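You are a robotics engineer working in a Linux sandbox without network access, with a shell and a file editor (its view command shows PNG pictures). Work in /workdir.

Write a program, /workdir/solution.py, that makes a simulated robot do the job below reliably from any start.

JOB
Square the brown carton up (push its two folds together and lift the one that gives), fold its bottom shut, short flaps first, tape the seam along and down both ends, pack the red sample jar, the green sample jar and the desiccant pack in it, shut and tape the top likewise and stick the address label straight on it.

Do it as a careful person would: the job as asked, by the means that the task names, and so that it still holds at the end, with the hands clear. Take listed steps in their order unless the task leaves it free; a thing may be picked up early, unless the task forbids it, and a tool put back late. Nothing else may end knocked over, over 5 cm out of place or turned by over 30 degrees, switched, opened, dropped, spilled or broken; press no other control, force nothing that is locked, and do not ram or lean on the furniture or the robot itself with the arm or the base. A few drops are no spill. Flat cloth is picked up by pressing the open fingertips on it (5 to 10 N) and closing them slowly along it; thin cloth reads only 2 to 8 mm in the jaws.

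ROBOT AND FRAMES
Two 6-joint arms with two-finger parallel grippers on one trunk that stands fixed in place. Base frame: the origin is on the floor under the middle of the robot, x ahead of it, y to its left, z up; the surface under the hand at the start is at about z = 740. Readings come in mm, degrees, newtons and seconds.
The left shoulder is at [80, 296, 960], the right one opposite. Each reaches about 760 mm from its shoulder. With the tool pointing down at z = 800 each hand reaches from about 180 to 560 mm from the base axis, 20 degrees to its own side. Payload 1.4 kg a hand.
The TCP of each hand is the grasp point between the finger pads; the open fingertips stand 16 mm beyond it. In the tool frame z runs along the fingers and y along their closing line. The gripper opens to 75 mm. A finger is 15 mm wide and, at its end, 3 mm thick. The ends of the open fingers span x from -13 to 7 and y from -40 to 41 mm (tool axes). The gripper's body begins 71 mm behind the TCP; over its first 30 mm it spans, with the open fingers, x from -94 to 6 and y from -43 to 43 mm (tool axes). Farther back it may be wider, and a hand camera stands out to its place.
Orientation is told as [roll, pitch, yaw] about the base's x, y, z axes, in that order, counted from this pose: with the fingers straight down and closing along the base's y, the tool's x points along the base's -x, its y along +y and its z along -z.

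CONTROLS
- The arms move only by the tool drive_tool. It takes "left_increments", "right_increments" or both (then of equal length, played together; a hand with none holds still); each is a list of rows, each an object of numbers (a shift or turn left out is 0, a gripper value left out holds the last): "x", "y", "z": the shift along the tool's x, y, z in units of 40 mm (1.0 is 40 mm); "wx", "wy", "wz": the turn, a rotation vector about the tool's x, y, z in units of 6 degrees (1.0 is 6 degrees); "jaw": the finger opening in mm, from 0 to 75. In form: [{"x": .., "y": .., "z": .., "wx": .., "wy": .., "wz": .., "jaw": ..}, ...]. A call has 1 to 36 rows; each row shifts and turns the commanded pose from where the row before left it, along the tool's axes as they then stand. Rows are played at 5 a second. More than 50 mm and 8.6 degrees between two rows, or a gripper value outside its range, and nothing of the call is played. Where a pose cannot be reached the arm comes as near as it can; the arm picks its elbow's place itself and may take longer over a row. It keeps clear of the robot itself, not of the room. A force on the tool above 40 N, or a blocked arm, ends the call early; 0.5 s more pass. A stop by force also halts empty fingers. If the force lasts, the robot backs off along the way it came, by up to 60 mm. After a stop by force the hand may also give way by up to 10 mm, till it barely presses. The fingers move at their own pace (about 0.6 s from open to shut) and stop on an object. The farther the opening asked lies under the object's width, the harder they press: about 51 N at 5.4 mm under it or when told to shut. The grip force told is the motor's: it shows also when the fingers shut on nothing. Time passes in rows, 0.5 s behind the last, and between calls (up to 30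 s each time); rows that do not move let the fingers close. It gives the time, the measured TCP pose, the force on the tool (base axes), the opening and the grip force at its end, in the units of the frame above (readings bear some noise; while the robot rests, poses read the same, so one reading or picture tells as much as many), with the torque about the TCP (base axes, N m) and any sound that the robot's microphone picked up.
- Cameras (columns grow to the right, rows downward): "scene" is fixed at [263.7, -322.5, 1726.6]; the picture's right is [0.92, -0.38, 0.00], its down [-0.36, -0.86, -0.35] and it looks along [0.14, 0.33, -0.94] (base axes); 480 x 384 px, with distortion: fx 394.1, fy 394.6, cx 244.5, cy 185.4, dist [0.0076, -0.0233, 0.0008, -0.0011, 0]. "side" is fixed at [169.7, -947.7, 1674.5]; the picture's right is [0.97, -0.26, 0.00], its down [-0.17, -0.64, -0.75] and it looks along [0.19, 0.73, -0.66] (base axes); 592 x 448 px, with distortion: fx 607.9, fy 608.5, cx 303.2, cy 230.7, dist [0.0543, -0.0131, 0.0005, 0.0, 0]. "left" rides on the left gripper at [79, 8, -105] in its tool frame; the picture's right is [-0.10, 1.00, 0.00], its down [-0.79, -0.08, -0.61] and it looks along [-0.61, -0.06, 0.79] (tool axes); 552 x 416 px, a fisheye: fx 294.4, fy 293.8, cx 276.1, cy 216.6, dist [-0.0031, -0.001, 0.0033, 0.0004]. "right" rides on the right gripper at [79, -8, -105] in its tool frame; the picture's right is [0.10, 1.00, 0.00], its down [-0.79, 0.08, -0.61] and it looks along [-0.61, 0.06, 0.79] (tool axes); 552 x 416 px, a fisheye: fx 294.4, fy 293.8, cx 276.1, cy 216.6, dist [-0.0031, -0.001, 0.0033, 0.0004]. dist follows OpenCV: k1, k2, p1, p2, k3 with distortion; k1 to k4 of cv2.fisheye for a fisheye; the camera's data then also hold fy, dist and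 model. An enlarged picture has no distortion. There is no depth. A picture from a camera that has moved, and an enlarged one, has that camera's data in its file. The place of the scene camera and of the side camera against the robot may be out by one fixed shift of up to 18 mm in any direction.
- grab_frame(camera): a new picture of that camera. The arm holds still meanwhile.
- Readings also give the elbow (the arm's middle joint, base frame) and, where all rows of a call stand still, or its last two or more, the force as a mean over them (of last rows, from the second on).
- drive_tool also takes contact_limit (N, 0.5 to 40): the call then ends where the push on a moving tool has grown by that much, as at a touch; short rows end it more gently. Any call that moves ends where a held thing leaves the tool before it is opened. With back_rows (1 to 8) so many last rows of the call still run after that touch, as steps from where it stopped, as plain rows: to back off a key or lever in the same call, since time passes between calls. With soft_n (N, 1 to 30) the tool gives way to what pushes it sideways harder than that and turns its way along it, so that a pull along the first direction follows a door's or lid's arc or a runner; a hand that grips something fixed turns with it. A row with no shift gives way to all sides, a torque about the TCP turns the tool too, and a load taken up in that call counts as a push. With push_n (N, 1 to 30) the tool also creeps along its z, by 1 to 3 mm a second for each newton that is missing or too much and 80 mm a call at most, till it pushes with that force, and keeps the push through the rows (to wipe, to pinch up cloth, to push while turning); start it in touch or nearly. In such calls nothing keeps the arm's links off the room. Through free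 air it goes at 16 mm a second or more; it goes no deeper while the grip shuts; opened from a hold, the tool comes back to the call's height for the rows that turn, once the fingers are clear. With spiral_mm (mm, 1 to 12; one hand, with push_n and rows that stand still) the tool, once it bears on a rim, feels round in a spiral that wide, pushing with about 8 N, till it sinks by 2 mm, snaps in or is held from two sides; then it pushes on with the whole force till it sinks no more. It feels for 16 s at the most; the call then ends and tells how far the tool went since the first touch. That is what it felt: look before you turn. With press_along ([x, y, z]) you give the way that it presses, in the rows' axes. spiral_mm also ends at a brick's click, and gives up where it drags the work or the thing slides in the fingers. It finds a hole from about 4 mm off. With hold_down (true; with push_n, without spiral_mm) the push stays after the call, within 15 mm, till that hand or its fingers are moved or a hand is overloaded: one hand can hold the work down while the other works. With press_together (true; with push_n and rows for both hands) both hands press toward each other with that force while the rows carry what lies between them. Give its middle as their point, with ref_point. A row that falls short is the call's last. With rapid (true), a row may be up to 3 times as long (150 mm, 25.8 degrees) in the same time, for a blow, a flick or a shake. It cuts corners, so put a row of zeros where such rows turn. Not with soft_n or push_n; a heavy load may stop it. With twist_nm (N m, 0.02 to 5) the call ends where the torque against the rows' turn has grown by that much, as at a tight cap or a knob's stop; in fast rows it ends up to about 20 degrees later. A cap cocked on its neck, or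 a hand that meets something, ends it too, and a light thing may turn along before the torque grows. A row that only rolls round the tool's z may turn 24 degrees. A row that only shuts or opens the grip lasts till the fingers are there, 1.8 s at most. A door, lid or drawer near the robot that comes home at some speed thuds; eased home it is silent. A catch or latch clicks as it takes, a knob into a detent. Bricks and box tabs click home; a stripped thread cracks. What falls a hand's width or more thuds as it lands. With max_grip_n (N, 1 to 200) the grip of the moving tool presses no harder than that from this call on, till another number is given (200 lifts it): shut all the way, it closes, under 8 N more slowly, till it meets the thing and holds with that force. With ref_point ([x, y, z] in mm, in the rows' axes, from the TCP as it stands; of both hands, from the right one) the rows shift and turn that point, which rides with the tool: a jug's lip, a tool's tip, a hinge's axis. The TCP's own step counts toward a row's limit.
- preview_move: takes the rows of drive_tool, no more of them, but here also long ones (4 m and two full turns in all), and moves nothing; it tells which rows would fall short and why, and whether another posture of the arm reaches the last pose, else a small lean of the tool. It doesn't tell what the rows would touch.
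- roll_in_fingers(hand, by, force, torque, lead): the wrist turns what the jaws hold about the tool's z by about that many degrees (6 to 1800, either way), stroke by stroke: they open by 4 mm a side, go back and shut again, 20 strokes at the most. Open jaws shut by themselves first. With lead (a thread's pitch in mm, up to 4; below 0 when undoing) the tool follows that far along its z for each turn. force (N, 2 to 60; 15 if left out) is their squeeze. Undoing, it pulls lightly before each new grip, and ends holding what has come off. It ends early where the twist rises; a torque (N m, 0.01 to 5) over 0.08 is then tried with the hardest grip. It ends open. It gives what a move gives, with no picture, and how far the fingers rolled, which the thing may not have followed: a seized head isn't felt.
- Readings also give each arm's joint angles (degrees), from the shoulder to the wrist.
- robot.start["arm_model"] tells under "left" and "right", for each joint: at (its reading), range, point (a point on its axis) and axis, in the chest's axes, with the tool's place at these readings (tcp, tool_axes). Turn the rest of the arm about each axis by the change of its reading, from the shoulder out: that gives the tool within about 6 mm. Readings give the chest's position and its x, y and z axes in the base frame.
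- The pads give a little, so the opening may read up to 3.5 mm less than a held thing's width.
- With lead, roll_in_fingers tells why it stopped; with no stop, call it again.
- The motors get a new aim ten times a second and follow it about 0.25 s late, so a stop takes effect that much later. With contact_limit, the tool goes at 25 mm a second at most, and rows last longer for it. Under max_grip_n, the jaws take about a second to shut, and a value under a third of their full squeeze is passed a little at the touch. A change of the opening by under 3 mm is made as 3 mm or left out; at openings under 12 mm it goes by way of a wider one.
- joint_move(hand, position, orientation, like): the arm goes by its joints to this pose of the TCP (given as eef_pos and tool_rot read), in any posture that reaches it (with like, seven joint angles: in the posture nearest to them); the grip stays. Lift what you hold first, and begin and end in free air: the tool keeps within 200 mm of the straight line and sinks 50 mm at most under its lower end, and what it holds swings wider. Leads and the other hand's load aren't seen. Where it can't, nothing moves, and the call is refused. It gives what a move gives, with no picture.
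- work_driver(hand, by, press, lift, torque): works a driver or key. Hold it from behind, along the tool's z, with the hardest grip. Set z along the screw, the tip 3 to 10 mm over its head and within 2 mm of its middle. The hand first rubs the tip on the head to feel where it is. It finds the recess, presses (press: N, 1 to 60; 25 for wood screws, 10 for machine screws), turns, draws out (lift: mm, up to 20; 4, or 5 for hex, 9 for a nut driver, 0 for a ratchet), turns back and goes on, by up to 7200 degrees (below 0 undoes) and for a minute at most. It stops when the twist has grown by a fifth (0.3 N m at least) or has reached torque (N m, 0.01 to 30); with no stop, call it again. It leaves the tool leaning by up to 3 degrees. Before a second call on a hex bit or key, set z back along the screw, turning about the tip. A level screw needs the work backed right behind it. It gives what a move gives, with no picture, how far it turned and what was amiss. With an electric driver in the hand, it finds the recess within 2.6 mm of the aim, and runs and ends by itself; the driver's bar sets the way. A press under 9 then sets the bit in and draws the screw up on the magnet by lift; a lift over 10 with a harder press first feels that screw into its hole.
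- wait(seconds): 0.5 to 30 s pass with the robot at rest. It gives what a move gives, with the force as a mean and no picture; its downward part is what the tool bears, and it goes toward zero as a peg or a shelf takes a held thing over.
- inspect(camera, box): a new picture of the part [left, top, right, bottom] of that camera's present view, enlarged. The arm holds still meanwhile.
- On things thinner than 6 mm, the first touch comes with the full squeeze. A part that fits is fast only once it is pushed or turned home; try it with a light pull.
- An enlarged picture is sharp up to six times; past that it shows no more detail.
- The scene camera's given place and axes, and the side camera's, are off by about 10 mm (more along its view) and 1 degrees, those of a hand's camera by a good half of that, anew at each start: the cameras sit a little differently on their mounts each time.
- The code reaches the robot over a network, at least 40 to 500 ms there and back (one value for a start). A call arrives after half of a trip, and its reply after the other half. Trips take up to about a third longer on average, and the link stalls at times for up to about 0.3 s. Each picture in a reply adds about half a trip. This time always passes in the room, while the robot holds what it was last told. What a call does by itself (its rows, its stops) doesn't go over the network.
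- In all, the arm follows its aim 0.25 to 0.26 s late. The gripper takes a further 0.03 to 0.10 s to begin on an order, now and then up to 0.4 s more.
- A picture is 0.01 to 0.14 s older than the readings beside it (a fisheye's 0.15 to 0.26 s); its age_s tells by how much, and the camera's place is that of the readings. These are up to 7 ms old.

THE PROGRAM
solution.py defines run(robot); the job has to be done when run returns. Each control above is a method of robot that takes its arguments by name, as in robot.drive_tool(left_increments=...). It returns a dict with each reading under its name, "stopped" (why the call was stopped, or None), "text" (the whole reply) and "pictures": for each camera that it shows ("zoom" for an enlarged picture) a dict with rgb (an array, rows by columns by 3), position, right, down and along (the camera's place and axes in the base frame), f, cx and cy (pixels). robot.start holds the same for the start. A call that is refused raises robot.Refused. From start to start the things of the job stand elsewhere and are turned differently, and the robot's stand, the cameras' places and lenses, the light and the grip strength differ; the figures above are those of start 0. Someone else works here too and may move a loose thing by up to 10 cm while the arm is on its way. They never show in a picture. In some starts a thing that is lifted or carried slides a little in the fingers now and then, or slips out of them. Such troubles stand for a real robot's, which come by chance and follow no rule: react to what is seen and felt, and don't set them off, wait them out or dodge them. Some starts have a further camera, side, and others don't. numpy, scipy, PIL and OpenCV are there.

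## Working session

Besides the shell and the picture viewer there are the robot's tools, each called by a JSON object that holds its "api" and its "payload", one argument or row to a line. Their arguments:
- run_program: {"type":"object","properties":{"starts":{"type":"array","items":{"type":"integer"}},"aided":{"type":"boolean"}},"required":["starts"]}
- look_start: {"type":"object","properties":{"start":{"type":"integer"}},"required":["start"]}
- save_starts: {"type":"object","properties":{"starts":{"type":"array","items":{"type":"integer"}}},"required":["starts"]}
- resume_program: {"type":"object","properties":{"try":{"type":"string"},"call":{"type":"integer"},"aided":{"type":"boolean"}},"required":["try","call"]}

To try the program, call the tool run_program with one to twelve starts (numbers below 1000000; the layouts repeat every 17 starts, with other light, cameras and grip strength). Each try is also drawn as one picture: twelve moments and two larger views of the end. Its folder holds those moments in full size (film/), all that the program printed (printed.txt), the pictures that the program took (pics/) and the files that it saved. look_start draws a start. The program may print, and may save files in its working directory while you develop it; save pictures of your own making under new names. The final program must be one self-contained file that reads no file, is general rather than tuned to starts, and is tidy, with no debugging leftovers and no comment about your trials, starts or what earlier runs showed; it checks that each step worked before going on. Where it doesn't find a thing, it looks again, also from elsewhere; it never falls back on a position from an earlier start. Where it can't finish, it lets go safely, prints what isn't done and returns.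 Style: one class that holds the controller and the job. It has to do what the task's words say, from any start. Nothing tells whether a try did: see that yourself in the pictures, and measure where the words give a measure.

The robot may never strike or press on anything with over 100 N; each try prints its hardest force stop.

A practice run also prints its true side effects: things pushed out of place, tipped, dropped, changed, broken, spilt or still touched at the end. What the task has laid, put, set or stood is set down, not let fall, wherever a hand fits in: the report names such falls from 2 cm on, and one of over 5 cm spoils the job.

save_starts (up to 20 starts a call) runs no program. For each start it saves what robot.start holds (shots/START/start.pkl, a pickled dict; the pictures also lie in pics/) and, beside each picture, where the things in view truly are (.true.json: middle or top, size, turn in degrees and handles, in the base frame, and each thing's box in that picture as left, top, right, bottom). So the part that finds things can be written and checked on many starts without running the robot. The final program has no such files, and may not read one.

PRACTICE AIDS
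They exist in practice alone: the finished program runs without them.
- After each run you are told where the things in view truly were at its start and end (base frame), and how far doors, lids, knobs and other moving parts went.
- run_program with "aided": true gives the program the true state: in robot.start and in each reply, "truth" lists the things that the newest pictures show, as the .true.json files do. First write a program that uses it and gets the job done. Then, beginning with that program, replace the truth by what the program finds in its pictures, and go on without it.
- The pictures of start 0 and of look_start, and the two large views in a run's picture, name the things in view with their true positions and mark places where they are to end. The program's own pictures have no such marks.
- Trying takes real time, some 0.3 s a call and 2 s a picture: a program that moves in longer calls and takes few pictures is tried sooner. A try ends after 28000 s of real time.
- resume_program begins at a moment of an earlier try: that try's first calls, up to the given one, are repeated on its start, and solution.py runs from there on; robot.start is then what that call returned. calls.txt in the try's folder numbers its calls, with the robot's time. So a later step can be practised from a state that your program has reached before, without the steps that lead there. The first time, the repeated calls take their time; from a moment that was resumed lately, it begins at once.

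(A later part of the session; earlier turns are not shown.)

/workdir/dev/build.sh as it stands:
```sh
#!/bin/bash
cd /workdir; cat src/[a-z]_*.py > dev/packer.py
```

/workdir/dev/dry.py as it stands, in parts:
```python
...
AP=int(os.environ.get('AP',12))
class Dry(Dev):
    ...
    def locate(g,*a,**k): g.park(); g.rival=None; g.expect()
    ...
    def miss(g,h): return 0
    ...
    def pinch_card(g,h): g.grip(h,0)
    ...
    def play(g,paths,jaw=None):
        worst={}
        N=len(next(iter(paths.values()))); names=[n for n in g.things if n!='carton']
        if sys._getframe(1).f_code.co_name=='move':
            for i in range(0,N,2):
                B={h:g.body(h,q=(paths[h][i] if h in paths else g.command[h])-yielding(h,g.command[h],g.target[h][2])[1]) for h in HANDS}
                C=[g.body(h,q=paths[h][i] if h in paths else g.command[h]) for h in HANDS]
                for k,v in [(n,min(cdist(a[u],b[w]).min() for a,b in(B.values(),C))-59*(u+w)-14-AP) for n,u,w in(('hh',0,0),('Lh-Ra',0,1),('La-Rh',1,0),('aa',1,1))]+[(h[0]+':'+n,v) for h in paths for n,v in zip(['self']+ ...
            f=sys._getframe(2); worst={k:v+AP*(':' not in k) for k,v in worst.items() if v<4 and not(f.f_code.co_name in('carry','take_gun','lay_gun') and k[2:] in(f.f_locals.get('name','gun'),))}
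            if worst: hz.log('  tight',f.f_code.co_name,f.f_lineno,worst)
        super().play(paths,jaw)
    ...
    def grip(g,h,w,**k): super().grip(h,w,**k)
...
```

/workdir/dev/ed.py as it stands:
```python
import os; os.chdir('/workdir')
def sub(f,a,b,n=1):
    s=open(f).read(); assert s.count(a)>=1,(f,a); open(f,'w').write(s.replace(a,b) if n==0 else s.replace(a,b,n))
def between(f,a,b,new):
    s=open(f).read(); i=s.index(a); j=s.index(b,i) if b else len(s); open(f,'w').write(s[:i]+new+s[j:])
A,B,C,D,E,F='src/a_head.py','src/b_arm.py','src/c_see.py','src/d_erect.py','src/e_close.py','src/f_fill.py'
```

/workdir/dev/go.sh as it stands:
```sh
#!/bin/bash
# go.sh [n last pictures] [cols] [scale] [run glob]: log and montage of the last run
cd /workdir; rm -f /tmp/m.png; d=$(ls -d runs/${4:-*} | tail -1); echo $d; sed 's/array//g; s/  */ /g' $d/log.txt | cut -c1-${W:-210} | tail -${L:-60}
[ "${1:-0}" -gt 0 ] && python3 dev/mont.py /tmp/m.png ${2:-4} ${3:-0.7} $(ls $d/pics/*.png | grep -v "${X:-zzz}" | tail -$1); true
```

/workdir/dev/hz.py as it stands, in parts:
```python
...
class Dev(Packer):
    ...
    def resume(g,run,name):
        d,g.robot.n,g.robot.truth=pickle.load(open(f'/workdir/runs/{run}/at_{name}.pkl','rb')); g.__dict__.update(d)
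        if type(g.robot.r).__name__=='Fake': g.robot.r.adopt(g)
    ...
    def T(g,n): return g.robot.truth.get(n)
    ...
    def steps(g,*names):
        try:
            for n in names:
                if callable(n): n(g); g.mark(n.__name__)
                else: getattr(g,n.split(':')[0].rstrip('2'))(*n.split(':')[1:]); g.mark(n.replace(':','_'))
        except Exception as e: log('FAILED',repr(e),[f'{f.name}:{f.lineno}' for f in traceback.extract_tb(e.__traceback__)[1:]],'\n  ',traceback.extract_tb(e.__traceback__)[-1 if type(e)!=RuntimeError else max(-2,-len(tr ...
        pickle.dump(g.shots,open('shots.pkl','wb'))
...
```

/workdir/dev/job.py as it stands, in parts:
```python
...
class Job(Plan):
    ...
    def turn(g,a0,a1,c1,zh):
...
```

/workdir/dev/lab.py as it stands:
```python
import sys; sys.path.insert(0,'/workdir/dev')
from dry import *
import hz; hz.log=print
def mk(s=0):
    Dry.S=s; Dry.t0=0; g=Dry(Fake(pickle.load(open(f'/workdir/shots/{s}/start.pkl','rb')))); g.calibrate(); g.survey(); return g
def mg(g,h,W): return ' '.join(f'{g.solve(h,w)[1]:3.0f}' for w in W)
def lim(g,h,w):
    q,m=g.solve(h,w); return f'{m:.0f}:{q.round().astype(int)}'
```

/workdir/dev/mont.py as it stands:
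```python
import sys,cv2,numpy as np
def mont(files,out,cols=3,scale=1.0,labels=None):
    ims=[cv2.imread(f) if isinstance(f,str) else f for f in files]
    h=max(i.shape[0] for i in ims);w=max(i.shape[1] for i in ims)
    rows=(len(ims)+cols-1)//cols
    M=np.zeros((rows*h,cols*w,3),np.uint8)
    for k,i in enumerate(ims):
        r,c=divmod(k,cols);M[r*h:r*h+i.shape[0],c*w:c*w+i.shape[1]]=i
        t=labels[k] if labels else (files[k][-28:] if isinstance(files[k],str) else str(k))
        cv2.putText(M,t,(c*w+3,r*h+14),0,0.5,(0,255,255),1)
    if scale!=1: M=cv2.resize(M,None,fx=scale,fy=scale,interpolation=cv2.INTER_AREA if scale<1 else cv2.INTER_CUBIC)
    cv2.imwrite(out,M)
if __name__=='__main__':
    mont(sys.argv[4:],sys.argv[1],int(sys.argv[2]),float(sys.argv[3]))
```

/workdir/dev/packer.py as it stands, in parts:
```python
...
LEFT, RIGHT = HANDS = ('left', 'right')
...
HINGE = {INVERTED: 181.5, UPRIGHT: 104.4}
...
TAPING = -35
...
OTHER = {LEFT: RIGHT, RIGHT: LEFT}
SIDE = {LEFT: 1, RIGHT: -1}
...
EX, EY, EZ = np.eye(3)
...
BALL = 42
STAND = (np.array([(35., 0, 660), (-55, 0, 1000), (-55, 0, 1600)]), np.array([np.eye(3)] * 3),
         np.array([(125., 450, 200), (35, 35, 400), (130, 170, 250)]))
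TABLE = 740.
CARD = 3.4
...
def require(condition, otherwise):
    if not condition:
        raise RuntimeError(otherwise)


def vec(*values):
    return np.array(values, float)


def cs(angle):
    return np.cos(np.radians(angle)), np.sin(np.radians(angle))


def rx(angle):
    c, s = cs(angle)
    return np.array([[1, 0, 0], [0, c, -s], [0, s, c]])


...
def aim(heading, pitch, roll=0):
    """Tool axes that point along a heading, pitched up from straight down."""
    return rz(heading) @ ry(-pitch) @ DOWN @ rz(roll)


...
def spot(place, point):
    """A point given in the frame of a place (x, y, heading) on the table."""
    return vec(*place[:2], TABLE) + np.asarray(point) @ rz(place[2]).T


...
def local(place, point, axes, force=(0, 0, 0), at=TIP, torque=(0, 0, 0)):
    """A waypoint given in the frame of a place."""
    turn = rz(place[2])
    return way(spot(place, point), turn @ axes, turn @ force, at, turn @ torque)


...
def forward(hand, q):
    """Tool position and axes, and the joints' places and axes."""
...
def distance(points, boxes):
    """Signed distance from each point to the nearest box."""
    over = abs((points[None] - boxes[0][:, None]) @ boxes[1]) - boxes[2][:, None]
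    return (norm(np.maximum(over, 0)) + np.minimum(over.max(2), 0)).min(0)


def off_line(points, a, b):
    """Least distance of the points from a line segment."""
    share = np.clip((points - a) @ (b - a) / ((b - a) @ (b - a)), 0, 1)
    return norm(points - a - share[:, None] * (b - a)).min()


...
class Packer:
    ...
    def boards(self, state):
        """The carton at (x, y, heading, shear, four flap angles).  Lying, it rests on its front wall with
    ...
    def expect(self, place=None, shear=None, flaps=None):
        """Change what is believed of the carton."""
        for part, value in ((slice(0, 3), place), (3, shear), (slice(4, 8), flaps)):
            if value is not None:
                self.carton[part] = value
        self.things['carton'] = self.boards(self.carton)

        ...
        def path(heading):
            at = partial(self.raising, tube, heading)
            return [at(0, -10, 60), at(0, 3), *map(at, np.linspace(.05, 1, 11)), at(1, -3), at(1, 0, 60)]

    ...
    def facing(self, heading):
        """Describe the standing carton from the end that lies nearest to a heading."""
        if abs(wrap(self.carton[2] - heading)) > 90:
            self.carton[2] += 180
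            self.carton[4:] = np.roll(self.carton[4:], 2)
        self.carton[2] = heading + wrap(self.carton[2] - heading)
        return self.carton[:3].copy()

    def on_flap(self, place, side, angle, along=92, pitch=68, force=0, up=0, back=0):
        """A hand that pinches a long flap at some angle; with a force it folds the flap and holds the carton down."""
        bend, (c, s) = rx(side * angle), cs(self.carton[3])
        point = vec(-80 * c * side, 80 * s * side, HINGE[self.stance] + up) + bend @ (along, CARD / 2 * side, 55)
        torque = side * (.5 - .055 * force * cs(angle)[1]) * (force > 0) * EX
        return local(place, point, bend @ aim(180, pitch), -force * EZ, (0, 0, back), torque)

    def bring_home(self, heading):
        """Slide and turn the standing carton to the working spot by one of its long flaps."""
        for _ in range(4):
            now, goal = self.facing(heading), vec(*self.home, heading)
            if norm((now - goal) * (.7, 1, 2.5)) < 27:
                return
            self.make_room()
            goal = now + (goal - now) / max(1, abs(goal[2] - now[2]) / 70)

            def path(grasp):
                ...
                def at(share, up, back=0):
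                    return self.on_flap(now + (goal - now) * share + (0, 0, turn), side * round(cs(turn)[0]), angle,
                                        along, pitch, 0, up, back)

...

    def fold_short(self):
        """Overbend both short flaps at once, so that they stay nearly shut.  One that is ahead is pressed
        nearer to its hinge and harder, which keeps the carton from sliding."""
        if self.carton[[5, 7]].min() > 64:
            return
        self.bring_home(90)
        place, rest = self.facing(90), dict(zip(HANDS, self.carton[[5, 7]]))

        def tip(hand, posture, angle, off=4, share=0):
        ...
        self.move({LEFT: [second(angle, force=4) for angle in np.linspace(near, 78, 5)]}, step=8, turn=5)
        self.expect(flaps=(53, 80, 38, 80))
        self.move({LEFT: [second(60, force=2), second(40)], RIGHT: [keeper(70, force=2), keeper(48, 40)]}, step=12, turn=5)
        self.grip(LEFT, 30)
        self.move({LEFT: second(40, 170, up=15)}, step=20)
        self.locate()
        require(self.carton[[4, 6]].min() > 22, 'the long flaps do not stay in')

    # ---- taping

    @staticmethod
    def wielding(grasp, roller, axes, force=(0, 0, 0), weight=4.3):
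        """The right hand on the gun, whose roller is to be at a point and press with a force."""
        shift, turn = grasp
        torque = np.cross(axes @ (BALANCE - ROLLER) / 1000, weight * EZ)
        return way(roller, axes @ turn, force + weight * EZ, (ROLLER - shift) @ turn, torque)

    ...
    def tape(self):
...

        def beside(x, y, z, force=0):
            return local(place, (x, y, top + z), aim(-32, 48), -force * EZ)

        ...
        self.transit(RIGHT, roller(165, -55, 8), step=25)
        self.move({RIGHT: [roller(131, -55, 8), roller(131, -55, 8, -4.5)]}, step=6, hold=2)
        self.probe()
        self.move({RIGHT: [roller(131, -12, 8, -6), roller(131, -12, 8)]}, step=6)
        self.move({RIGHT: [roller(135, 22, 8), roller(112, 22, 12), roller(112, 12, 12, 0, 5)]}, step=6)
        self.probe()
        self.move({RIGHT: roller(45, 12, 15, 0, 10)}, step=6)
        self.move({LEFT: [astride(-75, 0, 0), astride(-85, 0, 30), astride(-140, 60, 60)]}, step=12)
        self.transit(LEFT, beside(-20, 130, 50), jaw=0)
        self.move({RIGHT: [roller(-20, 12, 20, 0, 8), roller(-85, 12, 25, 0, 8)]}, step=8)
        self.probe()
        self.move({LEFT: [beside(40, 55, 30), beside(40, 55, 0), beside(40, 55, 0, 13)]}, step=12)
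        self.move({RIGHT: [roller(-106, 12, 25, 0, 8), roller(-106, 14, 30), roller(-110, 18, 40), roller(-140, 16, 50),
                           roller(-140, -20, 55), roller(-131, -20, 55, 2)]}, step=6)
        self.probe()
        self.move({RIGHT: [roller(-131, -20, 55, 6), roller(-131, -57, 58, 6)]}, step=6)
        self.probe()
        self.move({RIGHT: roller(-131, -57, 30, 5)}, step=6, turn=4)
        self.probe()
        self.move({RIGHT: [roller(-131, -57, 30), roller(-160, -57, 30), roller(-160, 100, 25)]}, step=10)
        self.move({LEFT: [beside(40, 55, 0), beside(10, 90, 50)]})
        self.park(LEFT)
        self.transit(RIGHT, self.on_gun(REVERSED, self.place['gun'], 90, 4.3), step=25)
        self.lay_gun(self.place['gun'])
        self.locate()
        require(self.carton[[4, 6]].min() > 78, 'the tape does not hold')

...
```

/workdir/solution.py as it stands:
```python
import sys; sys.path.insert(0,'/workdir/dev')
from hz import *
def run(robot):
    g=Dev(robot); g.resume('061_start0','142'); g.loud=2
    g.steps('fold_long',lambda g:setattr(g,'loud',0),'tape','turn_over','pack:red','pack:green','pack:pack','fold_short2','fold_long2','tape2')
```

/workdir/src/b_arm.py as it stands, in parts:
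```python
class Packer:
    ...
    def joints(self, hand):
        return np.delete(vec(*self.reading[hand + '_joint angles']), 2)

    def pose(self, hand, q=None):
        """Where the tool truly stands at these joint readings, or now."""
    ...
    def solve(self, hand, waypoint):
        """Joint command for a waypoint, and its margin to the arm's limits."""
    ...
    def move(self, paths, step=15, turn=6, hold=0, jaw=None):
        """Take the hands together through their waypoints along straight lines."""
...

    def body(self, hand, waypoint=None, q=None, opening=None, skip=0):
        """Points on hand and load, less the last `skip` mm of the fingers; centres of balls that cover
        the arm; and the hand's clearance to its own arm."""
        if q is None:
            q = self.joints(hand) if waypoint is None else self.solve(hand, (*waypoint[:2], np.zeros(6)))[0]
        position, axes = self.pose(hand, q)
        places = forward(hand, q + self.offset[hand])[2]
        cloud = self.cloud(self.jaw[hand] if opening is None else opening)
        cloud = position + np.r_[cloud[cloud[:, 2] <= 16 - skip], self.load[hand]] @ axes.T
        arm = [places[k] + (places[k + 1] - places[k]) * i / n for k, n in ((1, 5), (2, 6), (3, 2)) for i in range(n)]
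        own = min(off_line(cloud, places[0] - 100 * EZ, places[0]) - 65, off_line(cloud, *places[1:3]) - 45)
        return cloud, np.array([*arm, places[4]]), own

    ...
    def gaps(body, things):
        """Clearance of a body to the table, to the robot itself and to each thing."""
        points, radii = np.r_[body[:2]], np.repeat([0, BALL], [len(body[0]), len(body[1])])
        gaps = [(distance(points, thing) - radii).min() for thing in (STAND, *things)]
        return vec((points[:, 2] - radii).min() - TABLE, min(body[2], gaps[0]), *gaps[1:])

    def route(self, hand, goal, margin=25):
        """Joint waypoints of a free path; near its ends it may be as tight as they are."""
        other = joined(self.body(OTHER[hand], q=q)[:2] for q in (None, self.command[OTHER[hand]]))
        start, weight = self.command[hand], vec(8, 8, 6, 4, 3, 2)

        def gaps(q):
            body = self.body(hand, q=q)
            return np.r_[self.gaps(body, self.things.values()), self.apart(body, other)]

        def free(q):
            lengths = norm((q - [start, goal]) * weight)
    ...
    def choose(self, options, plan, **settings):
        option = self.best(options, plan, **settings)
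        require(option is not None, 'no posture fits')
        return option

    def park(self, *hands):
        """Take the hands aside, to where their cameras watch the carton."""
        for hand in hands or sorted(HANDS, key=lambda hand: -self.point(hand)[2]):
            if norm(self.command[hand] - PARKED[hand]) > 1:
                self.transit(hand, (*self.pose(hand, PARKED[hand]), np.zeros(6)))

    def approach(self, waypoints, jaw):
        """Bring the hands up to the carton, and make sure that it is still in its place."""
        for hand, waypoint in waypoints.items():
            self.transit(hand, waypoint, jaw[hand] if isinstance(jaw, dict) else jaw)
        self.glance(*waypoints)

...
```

```bash
cd /workdir; cat > /tmp/t.py <<'E'
import sys; sys.path.insert(0,"/workdir/dev")
from lab import *
g=mk(0); g.jaw={LEFT:0,RIGHT:0}
def tip(place,hand,po,angle,off=4,F=0,r=56):
    (c,s),side=cs(angle),SIDE[hand]
    return local(place,(0,side*(81-r*s+off*c),HINGE[g.stance]+r*c+off*s),aim(-90*side+po[0],po[1],po[2]),vec(0,-side*c,-s)*F)
for hand in HANDS:
    res=[]
    for po in product(range(-60,61,15),range(20,71,10),range(-90,91,30)):
        worst=np.full(4,99.)
        for g.stance,y in product((INVERTED,UPRIGHT),(-130,-180)):
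            place=vec(455,y,-35)
            for a,off,F in((0,40,0),(0,4,5),(30,4,9),(60,4,9),(90,4,12)):
                w=tip(place,hand,po,a,off,F); m=g.solve(hand,w)[1]; worst[0]=min(worst[0],m)
                if worst[0]<8: break
                b=g.body(hand,w,skip=15); B=g.boards((*place,90,a,90,a,90))
                worst[1]=min(worst[1],distance(b[0],B).min()); worst[2]=min(worst[2],g.gaps(b,[g.things['feeder'],g.things['placard']]).min())
                worst[3]=min(worst[3],(((b[0]-spot(place,(0,0,0)))@rz(place[2]))[:,1]*SIDE[hand]).min())
        if worst[0]>=8 and worst[1]>0: res.append((po,worst))
    res.sort(key=lambda r:-min(r[1][0],r[1][1]*4,r[1][2]/2,r[1][3])); print(hand,len(res)); [print(*r) for r in res[:10]]
E
python3 /tmp/t.py
```

```text
left 19
(45, 60, -30) [32.2  4.1 58.  30.6]
(45, 70, 0) [34.1  3.4 38.7 23.7]
(30, 70, 0) [21.3  3.4 38.9 30.3]
(45, 60, 0) [40.2  4.9 58.  10.4]
(60, 50, -30) [29.8  1.3 58.  13.2]
(30, 60, 30) [19.7  4.1 58.   4.7]
(45, 60, -60) [28.8  1.2 58.  30.5]
(45, 60, -90) [35.3  1.1 58.  15.9]
(60, 60, 0) [54.1  0.7 58.  -1.6]
(60, 60, -60) [51.1  1.2 58.  -2.5]
right 135
(-15, 40, 90) [39.7  7.5 58.  30.8]
(-15, 50, 90) [31.3  7.9 58.  34.6]
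(0, 40, 90) [32.9  9.1 58.  32.3]
(0, 50, 90) [38.6  7.9 58.  36.3]
(0, 60, 0) [31.   7.3 58.  29.3]
(-15, 50, 60) [33.7  7.  58.  33.1]
(0, 50, 60) [38.7  7.1 58.  26.6]
(-30, 50, 60) [25.8  7.  58.  32.4]
(-15, 40, 60) [42.6  7.  58.  25.3]
(-30, 40, 60) [36.   6.2 58.  27.8]
```

```bash
cd /workdir; python3 - <<'E'
import sys; sys.path.insert(0,'dev')
from ed import *
between(B,"    def body(self","    def route(",'''    def body(self, hand, waypoint=None, q=None, opening=None):
        """Points on the hand, on its load and along the arm, and the hand's clearance to its own arm."""
        if q is None:
            q = self.joints(hand) if waypoint is None else self.solve(hand, (*waypoint[:2], np.zeros(6)))[0]
        position, axes = self.pose(hand, q)
        places = forward(hand, q + self.offset[hand])[2]
        cloud, load = (position + points @ axes.T
                       for points in (self.cloud(self.jaw[hand] if opening is None else opening), self.load[hand]))
        arm = [places[k] + (places[k + 1] - places[k]) * i / n for k, n in ((1, 5), (2, 6), (3, 2)) for i in range(n)]
        points = np.r_[cloud, load]
        own = min(off_line(points, places[0] - 100 * EZ, places[0]) - 65, off_line(points, *places[1:3]) - 45)
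        return cloud, load, np.array([*arm, places[4]]), own

    @staticmethod
    def apart(a, b):
        """Clearance between two bodies, less the margins that the robot itself insists on."""
        parts = product(zip(a, (7, -5, 66)), zip(b, (7, -5, 66)))
        return min(cdist(u, v).min(initial=np.inf) - r - s for (u, r), (v, s) in parts)

    @staticmethod
    def gaps(body, things):
        """Clearance of a body to the table, to the robot itself and to each thing."""
        points, radii = np.r_[body[:3]], np.repeat([0, 0, BALL], [len(part) for part in body[:3]])
        gaps = [(distance(points, thing) - radii).min() for thing in (STAND, *things)]
        return vec((points[:, 2] - radii).min() - TABLE, min(body[3], gaps[0]), *gaps[1:])

''')
sub(B,"self.body(OTHER[hand], q=q)[:2] for","self.body(OTHER[hand], q=q)[:3] for")
sub('dev/dry.py',"""[(n,min(cdist(a[u],b[w]).min() for a,b in(B.values(),C))-59*(u+w)-14-AP) for n,u,w in(('hh',0,0),('Lh-Ra',0,1),('La-Rh',1,0),('aa',1,1))]""","""[('hla'[u]+'hla'[w],min(cdist(a[u],b[w]).min(initial=999) for a,b in(B.values(),C))-(7,-5,66)[u]-(7,-5,66)[w]-AP) for u in range(3) for w in range(3)]""")
between(E,"    def on_flap(","    def bring_home(",'''    def on_flap(self, place, side, angle, along, pitch, up, back):
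        """A hand that pinches a long flap which stands at some angle."""
        bend, (c, s) = rx(side * angle), cs(self.carton[3])
        point = vec(-80 * c * side, 80 * s * side, HINGE[self.stance] + up) + bend @ (along, CARD / 2 * side, 55)
        return local(place, point, bend @ aim(180, pitch), at=(0, 0, back))

''')
sub(E,"along, pitch, 0, up, back)","along, pitch, up, back)")
between(E,"    def fold_short(","    # ---- taping",'''    def fold_pair(self, place, flaps, hinge, reach, torque, end, postures):
        """Overbend the flaps to the left and right of a place, both at once so that the carton does not slide.
        One that is ahead is pressed nearer to its hinge and harder."""
        rest = dict(zip(HANDS, self.carton[flaps]))
        first = min(rest.values())

        def tip(hand, change, angle, off=4, share=0):
            lead = max(min(rest[hand], 60) - angle, 0)
            (c, s), side, radius = cs(angle + lead), SIDE[hand], reach - lead / 3.5
            point = (0, side * (hinge[0] - radius * s + off * c), HINGE[self.stance] + hinge[1] + radius * c + off * s)
            axes = aim(*vec(*postures[hand]) + (side * change[0], change[1] - max(angle - 70, 0) / 5, 0))
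            return local(place, point, axes, vec(0, -side * c, -s) * share * torque / radius)

        def tips(change):
            moments = [(first, 40), (first, 10),
                       *((first + (end - first) * f, 4, min(1, .3 + 5 * f)) for f in np.linspace(0, 1, 15)),
                       (end - 20, 4), (end - 40, 10), (end - 50, 45)]
            return {hand: [tip(hand, change, *moment) for moment in moments] for hand in HANDS}

        paths = tips(self.choose(product((0, 15, 30), (0, -7, -14)), tips, opening=0))
        self.approach({hand: path[0] for hand, path in paths.items()}, 0)
        self.move({hand: path[1:-3] for hand, path in paths.items()}, step=8, hold=2)
        self.carton[flaps] = end - 40
        self.expect()
        self.move({hand: path[-3:] for hand, path in paths.items()})
        self.locate()

    def fold_short(self):
        if self.carton[[5, 7]].min() < 72:
            self.bring_home(90)
            self.fold_pair(self.facing(90) - (0, 0, 90), [5, 7], (116, -3), 62, 330, 124,
                           {LEFT: (-90, 52, 0), RIGHT: (90, 52, 0)})
            require(self.carton[[5, 7]].min() > 72, 'the short flaps do not stay in')

    def fold_long(self):
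        if self.carton[[4, 6]].min() < 32:
            self.bring_home(TAPING)
            self.fold_pair(self.facing(TAPING), [6, 4], (81, 0), 56, 540, 90, {LEFT: (-45, 62, -30), RIGHT: (90, 58, 50)})
            require(self.carton[[4, 6]].min() > 32, 'the long flaps do not stay in')

''')
E
grep -n "skip" src/*.py; bash dev/build.sh; python3 dev/dry.py 0
```

```text
-- start 0
  tight fold_pair 1272 {'hh': 5}
  tight tape 1377 {'hl': 5}
  tight tape 1378 {'al': 4}
  tight tape 1383 {'hl': 10}
  tight tape 1385 {'hl': 11, 'al': 6}
  tight tape 1386 {'al': 6}
 carry red right 45 [295. 235.  60.] [ 514.  -171.3  -35. ]
 carry green left 40 [419. 185.   0.] [321.   0. -30.]
 carry green right 10 [321.   0.  60.] [ 467.3 -138.6  -35. ]
 carry pack left 10 [425. 301.   6.] [301.  40.  60.]
 carry pack right 30 [301.  40.  60.] [455. -68.  90.]
  tight fold_pair 1272 {'hh': 8}
  tight fold_pair 1272 {'hh': 4}
  tight tape 1373 {'hl': 14}
  tight tape 1377 {'hl': 6}
  tight tape 1378 {'hl': 13, 'al': -3}
  tight tape 1383 {'hl': 5}
  tight tape 1385 {'hl': 2, 'al': 3}
  tight tape 1386 {'al': 4}
== tape2 call 304 t=534 cpu=12
```

```bash
cd /workdir; cat > /tmp/t.py <<'E'
import sys; sys.path.insert(0,"/workdir/dev")
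from lab import *
g=mk(0); g.jaw={LEFT:0,RIGHT:22}; g.load[RIGHT]=(GUN-REVERSED[0])@REVERSED[1]
S=[]
for g.stance,y in product((INVERTED,UPRIGHT),(-130,-180)):
    place=vec(455,y,-35); top=HINGE[g.stance]+CARD; turn=rz(place[2])
    def roller(x,z,lean,push=0,weight=0): return g.wielding(REVERSED,spot(place,(x,0,top+z)),turn@rx(90)@rz(lean-90),turn@(push,0,-weight))
    W=[roller(-85,12,25,0,8),roller(-110,18,40),roller(-140,16,50),roller(-131,-20,55,6),roller(-131,-57,58,6),roller(-131,-57,30,5),roller(-160,100,25)]
    print(g.stance,y,mg(g,RIGHT,W),[int(g.gaps(g.body(RIGHT,w),[])[1]) for w in W])
    S.append((place,top,[g.body(RIGHT,w) for w in W]+[g.body(RIGHT,q=g.solve(RIGHT,w)[0]) for w in W]))
res=[]
for x,yy,hd,p,r in product((40,65,90),(40,60),range(-75,16,15),(25,35,45,55),(-60,0,60)):
    worst=np.full(3,99.)
    for place,top,Bs in S:
        w=local(place,(x,yy,top),aim(hd,p,r),-13*EZ); worst[0]=min(worst[0],g.solve(LEFT,w)[1])
        if worst[0]<8: break
        b=g.body(LEFT,w); worst[1]=min(worst[1],*(g.apart(b,B) for B in Bs[:7])); worst[2]=min(worst[2],g.gaps(b,[g.things['feeder'],g.things['placard']]).min())
        if worst[1]<10: break
    else: res.append(((x,yy,hd,p,r),worst))
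res.sort(key=lambda r:-min(r[1][0]*2,r[1][1],r[1][2])); [print(*r) for r in res[:22]]
E
python3 /tmp/t.py
```

```text
inverted -130  57  51  42  32  30  40  51 [58, 58, 58, 58, 49, 58, 12]
inverted -180  54  46  40  29  21  34  49 [58, 58, 58, 58, 58, 58, 18]
upright -130  39  35  33  26  23  25  62 [58, 58, 58, 58, 24, 58, 58]
upright -180  35  28  24  16  11  18  54 [58, 58, 58, 58, 24, 58, 58]
(65, 60, -30, 55, 0) [15.6 21.9 58. ]
(65, 60, -45, 55, 60) [27.5 17.4 58. ]
(40, 60, -45, 55, 0) [15.1 17.2 58. ]
(40, 60, -60, 55, 60) [ 8.4 11.3 58. ]
(65, 40, -30, 55, -60) [13.6 11.2 58. ]
(65, 40, -30, 55, 0) [14.2 10.9 58. ]
(90, 40, -15, 55, -60) [11.8 10.3 58. ]
```

```bash
cd /workdir; python3 - <<'E'
import sys; sys.path.insert(0,'dev')
from ed import *
sub(E,"def beside(x, y, z, force=0):\n            return local(place, (x, y, top + z), aim(-32, 48), -force * EZ)","def beside(y, z, force=0):\n            return local(place, (62, y, top + z), aim(-32, 54), -force * EZ)")
sub(E,"beside(-20, 130, 50)","beside(140, 50)")
sub(E,"[beside(40, 55, 30), beside(40, 55, 0), beside(40, 55, 0, 13)]","[beside(58, 30), beside(58, 0), beside(58, 0, 12.5)]")
sub(E,"[beside(40, 55, 0), beside(10, 90, 50)]","[beside(58, 0), beside(100, 50)]")
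E
bash dev/build.sh; python3 dev/dry.py 0 | grep -v carry;  cat > solution.py <<'E'
import sys; sys.path.insert(0,'/workdir/dev')
from hz import *
def run(robot):
    g=Dev(robot); g.resume('061_start0','142'); g.loud=2
    g.steps('fold_long',lambda g:setattr(g,'loud',0),'tape','turn_over','pack:red','pack:green','pack:pack','fold_short2','fold_long2','tape2')
E
```

```text
-- start 0
  tight fold_pair 1272 {'hh': 5}
  tight tape 1378 {'al': 15}
  tight tape 1385 {'al': 11}
  tight tape 1386 {'al': 11}
  tight fold_pair 1272 {'hh': 8}
  tight fold_pair 1272 {'hh': 4}
  tight tape 1373 {'hl': 14}
  tight tape 1378 {'al': 6}
  tight tape 1383 {'hl': 15}
  tight tape 1385 {'al': 9}
  tight tape 1386 {'al': 9}
== tape2 call 304 t=536 cpu=12
```

{"api": "resume_program", "payload": {
  "try": "061_start0",
  "call": 142,
  "aided": true
}}

```text
start 0: the program ran to its end; ended at 322 s after 27 calls; force stops 0; side effects: none; picture: runs/065_start0/film.png
truly, at the start (base frame, mm): brown carton middle [412.0, -70.0, 742.0], turned -90.0 degrees; red sample jar middle [300.0, 237.0, 760.0], turned 121.0 degrees; brown carton inside top [367.0, -70.0, 823.0], turned -90.0 degrees; green sample jar middle [424.0, 189.0, 760.0], turned -6.0 degrees; desiccant pack middle [430.0, 304.0, 752.0], turned -174.0 degrees; address label middle [527.0, 190.0, 815.0], turned -90.0 degrees; brown carton left bottom flap middle [325.0, -35.0, 748.0], turned to 0.0 degrees (shut 90.0, open 0.0); brown carton front bottom flap middle [321.0, -70.0, 742.0], turned to 0.0 degrees (shut 90.0, open 0.0); brown carton left wall middle [412.0, -35.0, 748.0], turned to 2.0 degrees (shut 90.0, open 0.0); brown carton back bottom flap middle [321.0, -230.0, 751.0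], turned to 0.0 degrees (shut 90.0, open 0.0); brown carton right bottom flap middle [324.0, -265.0, 745.0], turned to -0.0 degrees (shut 90.0, open 0.0); brown carton back wall middle [412.0, -230.0, 751.0], turned to 178.0 degrees (shut 90.0, open 0.0); brown carton left top flap middle [499.0, -35.0, 748.0], turned to 0.0 degrees (shut 90.0, open 0.0); brown carton front top flap middle [503.0, -70.0, 742.0], turned to 0.0 degrees (shut 90.0, open 0.0); brown carton right wall middle [412.0, -265.0, 745.0], turned to 2.0 degrees (shut 90.0, open 0.0); brown carton back top flap middle [503.0, -230.0, 751.0], turned to 0.0 degrees (shut 90.0, open 0.0)
truly, at the end (base frame, mm): brown carton middle [432.0, -195.0, 871.0], turned -34.0 degrees; red sample jar middle [300.0, 237.0, 760.0], turned 121.0 degrees; brown carton inside top [478.0, -128.0, 916.0], turned -34.0 degrees; green sample jar middle [424.0, 189.0, 760.0], turned -6.0 degrees; desiccant pack middle [430.0, 304.0, 752.0], turned -174.0 degrees; address label middle [527.0, 190.0, 815.0], turned -90.0 degrees; brown carton front bottom flap middle [432.0, -195.0, 963.0], turned to 0.2 degrees (shut 90.0, open 0.0); brown carton left bottom flap middle [416.0, -87.0, 930.0], turned to 73.5 degrees (shut 90.0, open 0.0); label feeder middle [553.0, 190.0, 777.0], turned -90.0 degrees; brown carton left wall middle [384.0, -64.0, 871.0], turned to 87.5 degrees (shut 90.0, open 0.0); brown carton right bottom flap middle [547.0, -173.0, 932.0], turned to 70.4 degrees (shut 90.0, open 0.0); brown carton back bottom flap middle [529.0, -64.0, 963.0], turned to 0.4 degrees (shut 90.0, open 0.0); brown carton back wall middle [530.0, -64.0, 871.0], turned to 92.5 degrees (shut 90.0, open 0.0); brown carton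 front top flap middle [433.0, -195.0, 780.0], turned to 1.4 degrees (shut 90.0, open 0.0); brown carton right wall middle [577.0, -195.0, 871.0], turned to 87.5 degrees (shut 90.0, open 0.0)
truly, parts that move: brown carton left bottom flap turns from 90 (shut) to 0 (open) degrees: 0 at the start, 0 to 91.1 on the way, 73.5 at the end; brown carton front bottom flap turns from 90 (shut) to 0 (open) degrees: 0 at the start, -2.2 to 1.6 on the way, 0.2 at the end; brown carton left wall turns from 90 (shut) to 0 (open) degrees: 2 at the start, 2 to 87.9 on the way, 87.5 at the end; brown carton back bottom flap turns from 90 (shut) to 0 (open) degrees: 0 at the start, -1.4 to 0.4 on the way, 0.4 at the end; brown carton right bottom flap turns from 90 (shut) to 0 (open) degrees: -0 at the start, -0 to 92.9 on the way, 70.4 at the end; brown carton back wall turns from 90 (shut) to 0 (open) degrees: 178 at the start, 92.1 to 178 on the way, 92.5 at the end; brown carton left top flap turns from 90 (shut) to 0 (open) degrees: 0 at the start, 0 to 0 on the way, 0 at the end; brown carton front top flap turns from 90 (shut) to 0 (open) degrees: 0 at the start, 0 to 1.7 on the way, 1.4 at the end
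```

```bash
cd /workdir; bash dev/go.sh
```

```text
runs/065_start0
#146 bring_home:1242 lbf=91 rbf=93 rw=88 [ 440.8 -130.2 -92.4] z=871 tilt=90
#146 bring_home:1242 l tip=[ 359.2 -139. 976.9] e=[0.5 0.2 8.3] er=[-0.9 -0.2 -0.3] F=[1.1 0.6 3.3] w=60.3
#149 bring_home:1245 lbf=74 rbf=93 rw=88 [ 459.3 -129.3 -35.4] z=871 tilt=90
#149 bring_home:1245 l tip=[ 417.1 -204. 973.9] e=[1. 0.7 7.3] er=[-0.9 -0.2 -0.4] F=[-1.2 3.8 -0.3] w=2.6
#152 bring_home:1247 lbf=74 rbf=93 rw=88 [ 459.3 -129.3 -35.4] z=871 tilt=90
#152 bring_home:1247 l tip=[ 389.5 -186.3 1013. ] e=[ 2.3 -0.7 -14. ] er=[ 0.9 0.6 -0.2] F=[ 1.3 0.6 -2.5] w=50.0
#156 seen [ 462 -131 -36 93 -2 102 1 75] | lbf=74 rbf=93 rw=88 [ 459.3 -129.3 -35.4] z=871 tilt=90
#162 fold_pair:1272 lbf=74 rbf=71 rw=88 [ 468.9 -118.9 -32.4] z=871 tilt=90
#162 fold_pair:1272 l tip=[514.2 -50.6 872.6] e=[ 35. 57.7 -50.4] er=[10.9 0. 10. ] F=[2.9 8.2 3. ] w=0.0
#162 fold_pair:1272 r tip=[ 412.3 -186.4 868.9] e=[-34.2 -32.8 -53.2] er=[-8.2 12.5 -5.3] F=[-2.8 -7.9 3.2] w=0.0
#164 fold_pair:1275 lbf=74 rbf=70 rw=88 [ 473.3 -133.4 -34.4] z=871 tilt=90
#164 fold_pair:1275 l tip=[515.9 -62.9 994.3] e=[6.9 3.3 1.1] er=[ 0.9 -1.2 1.3] F=[-5.2 1.9 -2.1] w=0.0
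#164 fold_pair:1275 r tip=[ 411.9 -197.4 980.6] e=[ -3.9 -1.5 -12.2] er=[-0.9 2.5 -0.6] F=[-0.3 -0.8 -2.2] w=0.0
#169 seen [ 477 -134 -35 93 -2 73 3 70] | lbf=74 rbf=70 rw=88 [ 473.3 -133.4 -34.4] z=871 tilt=90
FAILED RuntimeError('the long flaps do not stay in') ['fold_long:1289', 'require:49'] 
 require(self.carton[[4, 6]].min() > 32, 'the long flaps do not stay in')
== failed call 169 t=321.5
```

```bash
cd /workdir; cat > /tmp/t.py <<'E'
import sys; sys.path.insert(0,"/workdir/dev")
from lab import *
g=mk(0); g.jaw={LEFT:3,RIGHT:3}; g.carton[3]=90
def pin(place,side,angle,along=92,pitch=68,force=0,roll=0,r=55):
    bend=rx(side*angle); point=vec(0,80*side,HINGE[g.stance])+bend@(along,CARD/2*side,r)
    return local(place,point,bend@aim(180,pitch,roll),-force*EZ,(0,0,0),side*(.5-.055*force*cs(angle)[1])*(force>0)*EX)
for hand,flap in product(HANDS,('far','near')):
    print(hand,flap)
    for pitch,roll in product((60,68,75,82,90),(0,180)):
        out=[]
        for g.stance in (INVERTED,UPRIGHT):
            M=[];O=[];T=[];Tb=[];Me=[]
            for y in(-130,-180):
                place=vec(455,y,90*SIDE[hand]); side=(-1 if flap=='far' else 1)*SIDE[hand]
                for a,al,F in((0,170,0),(0,98,5),(35,98,5),(55,98,5),(76,98,4)):
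                    w=pin(place,side,a,al,pitch,F,roll); M.append(g.solve(hand,w)[1]); b=g.body(hand,w); G=g.gaps(b,[g.things['feeder'],g.things['placard']]); T.append(G[2:].min()); Tb.append(G[0]); Me.append(G[1])
                for a2 in range(0,77,10):
                    fl=[90]*4; fl[1+side]=76; fl[1-side]=a2; B=g.boards((*place,90,*fl)); k=3*(1-side)+2
                    O.append(distance(g.body(hand,pin(place,side,70,98,pitch,0,roll))[0],tuple(p[k:k+1] for p in B)).min())
            out.append(f'margin {min(M):4.0f} {np.array(M[:5]).astype(int)} other {min(O):3.0f} things {min(T):3.0f} table {min(Tb):3.0f} self {min(Me):3.0f}')
        if min(M)>-10: print(' ',pitch,roll,*out,sep=' | ')
E
python3 /tmp/t.py
```

```text
left far
  | 60 | 0 | margin    2 [27 16 49 48 24] other  -1 things  97 table 157 self  58 | margin   10 [31 35 49 39  9] other  -1 things  20 table  80 self  58
  | 68 | 0 | margin   23 [24 28 40 46 23] other  -1 things  92 table 155 self  58 | margin    9 [24 28 40 34  8] other  -1 things  18 table  78 self  58
  | 75 | 0 | margin   18 [17 23 33 37 22] other  -1 things  88 table 153 self  58 | margin    8 [17 23 33 29  8] other  -1 things  18 table  76 self  58
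  | 82 | 0 | margin   12 [12 19 26 29 20] other  -1 things  82 table 149 self  58 | margin    8 [12 19 26 23  7] other  -1 things   5 table  72 self  58
  | 90 | 0 | margin    9 [ 9 17 19 20 18] other   4 things  68 table 137 self  58 | margin    6 [ 9 17 19 13  6] other   4 things -10 table  60 self  58
left near
  | 68 | 0 | margin    3 [28 35 19 11  3] other  -1 things 109 table 155 self  58 | margin    3 [28 35 19 11  3] other  -1 things  41 table  78 self  58
  | 75 | 0 | margin    6 [22 31 18 11  6] other  -1 things 108 table 153 self  58 | margin    6 [22 31 18 11  6] other  -1 things  34 table  76 self  58
  | 82 | 0 | margin   12 [17 27 18 14 12] other  -1 things 105 table 149 self  58 | margin   12 [17 27 18 14 12] other  -1 things  28 table  72 self  58
  | 90 | 0 | margin   15 [14 25 22 20 19] other   4 things  98 table 137 self  58 | margin    4 [ 3  8 13 13 12] other   4 things  23 table  60 self  58
right far
right near
```

```bash
cd /workdir; cat > /tmp/t2.py <<'E'
exec(open('/tmp/t.py').read().split("for hand,flap")[0])
print('turn')
for pitch in(76,80,84):
  for g.stance,y in product((INVERTED,UPRIGHT),(-130,-180)):
    W=[pin(vec(455,y,h),1,40,98,pitch) for h in(90,110,130,145)]+[pin(vec(455,y,145),1,40,150,pitch)]
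    print(pitch,g.stance,y,mg(g,LEFT,W),[int(g.gaps(g.body(LEFT,w),[])[1]) for w in W])
def keeper(place,po,angle,off=4,F=0):
    c,s=cs(angle); return local(place,(po[3],-(81-55*s+off*c),HINGE[g.stance]+55*c+off*s),aim(*po[:3]),vec(0,c,-s)*F)
res=[]
for po in product(range(-30,61,15),range(10,61,10),range(-120,121,30),(-20,-60)):
    worst=np.full(4,99.)
    for g.stance,y in product((INVERTED,UPRIGHT),(-130,-180)):
        place=vec(455,y,90)
        for a,off,F in((35,35,0),(35,4,2),(60,4,7),(90,4,11)):
            w=keeper(place,po,a,off,F); worst[0]=min(worst[0],g.solve(RIGHT,w)[1])
            if worst[0]<10: break
            b=g.body(RIGHT,w); P=b[0][g.cloud(3)[:,2]<2]
            for a2 in((0,20,40,60,76) if a==90 else(0,)): worst[1]=min(worst[1],distance(P,g.boards((*place,90,a,90,a2,90))).min())
            worst[2]=min(worst[2],g.gaps(b,[g.things['placard']]).min())
        if worst[0]<10 or worst[1]<2: break
        for a2 in(0,40,76): worst[3]=min(worst[3],g.apart(g.body(RIGHT,q=g.solve(RIGHT,w)[0]),g.body(LEFT,pin(place,1,a2,98,80))))
    else: res.append((po,worst))
res.sort(key=lambda r:-min(r[1][0],r[1][1]*3,r[1][2]/2,r[1][3]/2)); print(len(res)); [print(*r) for r in res[:14]]
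E
python3 /tmp/t2.py
```

```text
turn
76 inverted -130  16  41  41  41  31 [58, 58, 58, 58, 45]
76 inverted -180  21  47  43  45  41 [58, 58, 58, 58, 45]
76 upright -130  16  32  21  22  16 [58, 58, 58, 37, -4]
76 upright -180  21  34  26  28  22 [58, 58, 58, 37, -4]
80 inverted -130  17  40  34  35  29 [58, 58, 58, 58, 38]
80 inverted -180  22  42  37  39  35 [58, 58, 58, 58, 38]
80 upright -130  17  23  14  16   9 [58, 58, 58, 37, -4]
80 upright -180  22  26  20  22  16 [58, 58, 58, 37, -4]
84 inverted -130  18  32  27  28  25 [58, 58, 58, 58, 32]
84 inverted -180  24  34  30  33  29 [58, 58, 58, 58, 32]
84 upright -130  18  14   7  10   2 [58, 58, 57, 38, -3]
84 upright -180  24  18  13  17  10 [58, 58, 57, 38, -3]
0
```

```bash
cd /workdir; sed -i 's/if worst\[0\]<10: break/if worst[0]<0: break/; s/if worst\[0\]<10 or worst\[1\]<2: break/if worst[0]<0 or worst[1]<-5: break/; s/^print(.turn.)/'"'''"'/; s/^def keeper/'"'''"'\ndef keeper/; s/range(-30,61,15),range(10,61,10),range(-120,121,30)/range(-75,31,15),range(10,61,10),range(-150,181,30)/' /tmp/t2.py; python3 /tmp/t2.py
```

```text
361
(-60, 20, 30, -60) [ 9.1  2.3 58.  99. ]
(-60, 20, 30, -20) [ 4.3  2.3 58.  62.2]
(-30, 30, 60, -60) [ 7.4  0.9 58.  99. ]
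(-30, 30, 60, -20) [11.1  0.9 58.  91. ]
(-45, 20, 60, -60) [ 2.4  0.6 58.  99. ]
(-45, 30, 0, -60) [24.3  0.6 58.  85.8]
(-45, 30, 0, -20) [25.8  0.5 58.  52.8]
(-15, 40, 60, -20) [ 1.   2.6 58.  99. ]
(-30, 30, -30, -20) [21.   0.3 58.  31.1]
(-30, 30, -30, -60) [18.5  0.3 58.  69.3]
(-75, 20, 0, -60) [11.3  0.2 58.  89.5]
(-75, 20, 0, -20) [ 4.6  0.2 58.  52.4]
(-60, 20, -30, -20) [10.9  0.2 58.  18. ]
(-60, 20, -30, -60) [13.9  0.2 58.  50.8]
```

```bash
cd /workdir; sed -i 's/distance(P,g.boards((\*place,90,a,90,a2,90))).min()/distance(P,tuple(p[8:9] for p in g.boards((*place,90,a,90,a2,90)))).min()/; s/r\[1\]\[1\]\*3/r[1][1]/; s/if worst\[0\]<0: break/if worst[0]<10: break/; s/if worst\[0\]<0 or/if worst[0]<10 or/' /tmp/t2.py; python3 /tmp/t2.py
```

```text
289
(-15, 60, 60, -60) [10.3 13.  58.  99. ]
(-30, 30, 60, -20) [11.1  8.8 58.  91. ]
(-15, 60, 90, -60) [10.3  8.8 58.  99. ]
(-30, 30, 30, -20) [11.9  7.2 58.  84.6]
(-30, 30, 90, -60) [10.3  6.1 58.  99. ]
(-30, 30, 90, -20) [14.3  6.1 58.  76.5]
(-60, 20, 60, -60) [12.7  5.8 58.  82.7]
(-60, 20, 60, -20) [11.8  5.8 58.  44.2]
(-30, 40, 30, -60) [22.6  5.4 58.  99. ]
(-75, 20, 0, -60) [11.3  5.4 58.  89.5]
(-15, 60, 120, -60) [13.5  5.  58.  99. ]
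(-75, 20, 30, -60) [13.2  4.9 58.  92.7]
(-75, 20, 30, -20) [10.2  4.9 58.  55.5]
(-45, 40, 30, -60) [37.9  4.5 58.  99. ]
```

```bash
cd /workdir; python3 - <<'E'
import sys; sys.path.insert(0,'dev')
from ed import *
between(E,"    def on_flap(","    def bring_home(",'''    def on_flap(self, place, side, angle, along=98, pitch=80, force=0, up=0, back=0, radius=55):
        """A hand that pinches a long flap at some angle; with a force it folds the flap and holds the carton down."""
        bend, (c, s) = rx(side * angle), cs(self.carton[3])
        point = vec(-80 * c * side, 80 * s * side, HINGE[self.stance] + up) + bend @ (along, CARD / 2 * side, radius)
        torque = side * (.5 - .055 * force * cs(angle)[1]) * (force > 0) * EX
        return local(place, point, bend @ aim(180, pitch), -force * EZ, (0, 0, back), torque)

''')
sub(E,"along, pitch, up, back)","along, pitch, 0, up, back)")
between(E,"    def fold_pair(","    # ---- taping",'''    def fold_short(self):
        """Overbend both short flaps at once, so that they stay nearly shut.  One that is ahead is pressed
        nearer to its hinge and harder, which keeps the carton from sliding."""
        if self.carton[[5, 7]].min() > 62:
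            return
        self.bring_home(90)
        place, rest = self.facing(90), dict(zip(HANDS, self.carton[[5, 7]]))

        def tip(hand, posture, angle, off=4, share=0):
            lead = max(min(rest[hand], 60) - angle, 0)
            (c, s), side, radius = cs(angle + lead), SIDE[hand], 62 - lead / 3.5
            point = (side * (116 - radius * s + off * c), 0, HINGE[self.stance] - 3 + radius * c + off * s)
            axes = aim(90 + 90 * side + posture[0] * side, posture[1] - max(angle, 0) / 12)
            return local(place, point, axes, vec(-side * c, 0, -s) * share * 330 / radius)

        def tips(posture):
            first = min(rest.values())
            return {hand: [tip(hand, posture, first, 40), tip(hand, posture, first, 10),
                           *(tip(hand, posture, first + (124 - first) * f, 4, min(1, .3 + 5 * f)) for f in np.linspace(0, 1, 15)),
                           tip(hand, posture, 102), tip(hand, posture, 82, 10), tip(hand, posture, 72, 45)]
                    for hand in HANDS}

        paths = tips(self.choose([(skew, pitch) for skew in (0, 15, 30) for pitch in (52, 45, 38)], tips, opening=0))
        self.approach({hand: path[0] for hand, path in paths.items()}, 0)
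        self.move({hand: path[1:-3] for hand, path in paths.items()}, step=8, hold=2)
        self.carton[[5, 7]] = 76
        self.expect()
        self.move({hand: path[-3:] for hand, path in paths.items()})
        self.locate()
        require(self.carton[[5, 7]].min() > 62, 'the short flaps do not stay in')

    def roll_flap(self, flap, start, end):
        """Fold the pinched flap some way; it must not catch on the short ones."""
        self.move({LEFT: [flap(angle, force=5) for angle in np.linspace(start, end, 4)]}, step=8, turn=4)
        require(self.miss(LEFT) < 18, 'a long flap has jammed')

    def fold_far(self):
        """Overbend the far long flap, while the right hand's open fingers keep the short ones down."""
        if self.carton[[4, 6]].max() > 22:
            return
        self.bring_home(90)
        place, rest = self.facing(90), self.carton[4]
        flap = partial(self.on_flap, place, -1)

        def wedge(height, pitch, y, force=0):
            return local(place, (0, y, HINGE[self.stance] + height), aim(-90, pitch), -force * EZ)

        self.approach({LEFT: flap(rest, 160, up=15), RIGHT: wedge(110, 20, 30)}, {LEFT: 50, RIGHT: 75})
        self.move({RIGHT: [wedge(60, 8, 45), wedge(30, 4, 55), wedge(-28, 4, 55, 6)]}, step=12)
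        self.move({LEFT: flap(rest)})
        self.pinch_card(LEFT)
        self.roll_flap(flap, rest, 33)
        self.move({LEFT: [flap(angle, force=5) for angle in (36, 42, 50)],
                   RIGHT: [wedge(10, 6, 55), wedge(55, 10, 50), wedge(110, 20, 35)]}, turn=5)
        self.park(RIGHT)
        self.move({LEFT: [flap(76, force=4), flap(60, force=2), flap(40)]}, step=8, turn=5)
        self.expect(flaps=(40, 85, self.carton[6], 85))
        self.grip(LEFT, 30)
        self.move({LEFT: flap(40, 160, up=15)}, step=20)
        self.locate()
        require(self.carton[4] > 22, 'the far flap does not stay in')

    def fold_near(self):
        """Overbend the near long flap, while the right hand presses the far one shut; then turn the carton for taping."""
        if self.carton[[4, 6]].min() > 22:
            return
        self.bring_home(90)
        place, goal = self.facing(90), vec(*self.home, TAPING + 180)
        (far, rest), flap = self.carton[[4, 6]], partial(self.on_flap, place, 1)
        require(far > 22, 'the far flap is open')

        def keeper(angle, off=4, force=0):
            c, s = cs(angle)
            return local(place, (-50, 47 * s - off * c - 81, HINGE[self.stance] + 47 * c + off * s), aim(-30, 40, 30),
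                         vec(0, c, -s) * force)

        self.approach({LEFT: flap(rest, 160, up=15), RIGHT: keeper(far, 45)}, {LEFT: 50, RIGHT: 0})
        self.move({LEFT: flap(rest)})
        self.pinch_card(LEFT)
        self.move({LEFT: flap(rest, force=4), RIGHT: keeper(far, 8)}, step=8)
        self.move({RIGHT: [keeper(far + (90 - far) * f, 4, 12 * f) for f in np.linspace(0, 1, 6)]}, step=8)
        self.roll_flap(flap, rest, 40)
        self.move({LEFT: flap(76, force=4)}, step=8, turn=5)
        self.move({LEFT: [flap(60, force=2), flap(40)], RIGHT: [keeper(70, force=2), keeper(48, 40)]}, step=12, turn=5)
        self.expect(flaps=(48, 85, 40, 85))
        self.park(RIGHT)
        self.expect(goal)
        flap = partial(self.on_flap, goal, 1, 40)
        self.move({LEFT: [*(self.on_flap(at, 1, 40, up=8) for at in np.linspace(place, goal, 6)), flap(up=-2)]}, turn=5)
        self.grip(LEFT, 24)
        self.move({LEFT: flap(115, radius=105)}, step=20)
        self.locate()
        require(self.carton[[4, 6]].min() > 22, 'the long flaps do not stay in')

''')
E
bash dev/build.sh;  cat > solution.py <<'E'
import sys; sys.path.insert(0,'/workdir/dev')
from hz import *
def run(robot):
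    g=Dev(robot); g.resume('061_start0','142'); g.loud=2
    g.steps('fold_far','fold_near',lambda g:setattr(g,'loud',0),'tape','turn_over','pack:red','pack:green','pack:pack','fold_short2','fold_far2','fold_near2','tape2')
E
python3 dev/dry.py 0 | grep -v carry
```

```text
-- start 0
  tight fold_far 1301 {'hh': 9}
  tight roll_flap 1285 {'hh': 1}
  tight fold_far 1304 {'hh': 5}
  tight tape 1433 {'al': 15}
  tight tape 1440 {'al': 11}
  tight tape 1441 {'al': 11}
  tight fold_short 1276 {'hh': 14}
  tight fold_far 1301 {'hh': 10}
  tight roll_flap 1285 {'hh': 4}
  tight fold_far 1304 {'hh': 9}
  tight tape 1428 {'hl': 14}
  tight tape 1433 {'al': 6}
  tight tape 1438 {'hl': 15}
  tight tape 1440 {'al': 9}
  tight tape 1441 {'al': 9}
== tape2 call 330 t=598 cpu=9
```

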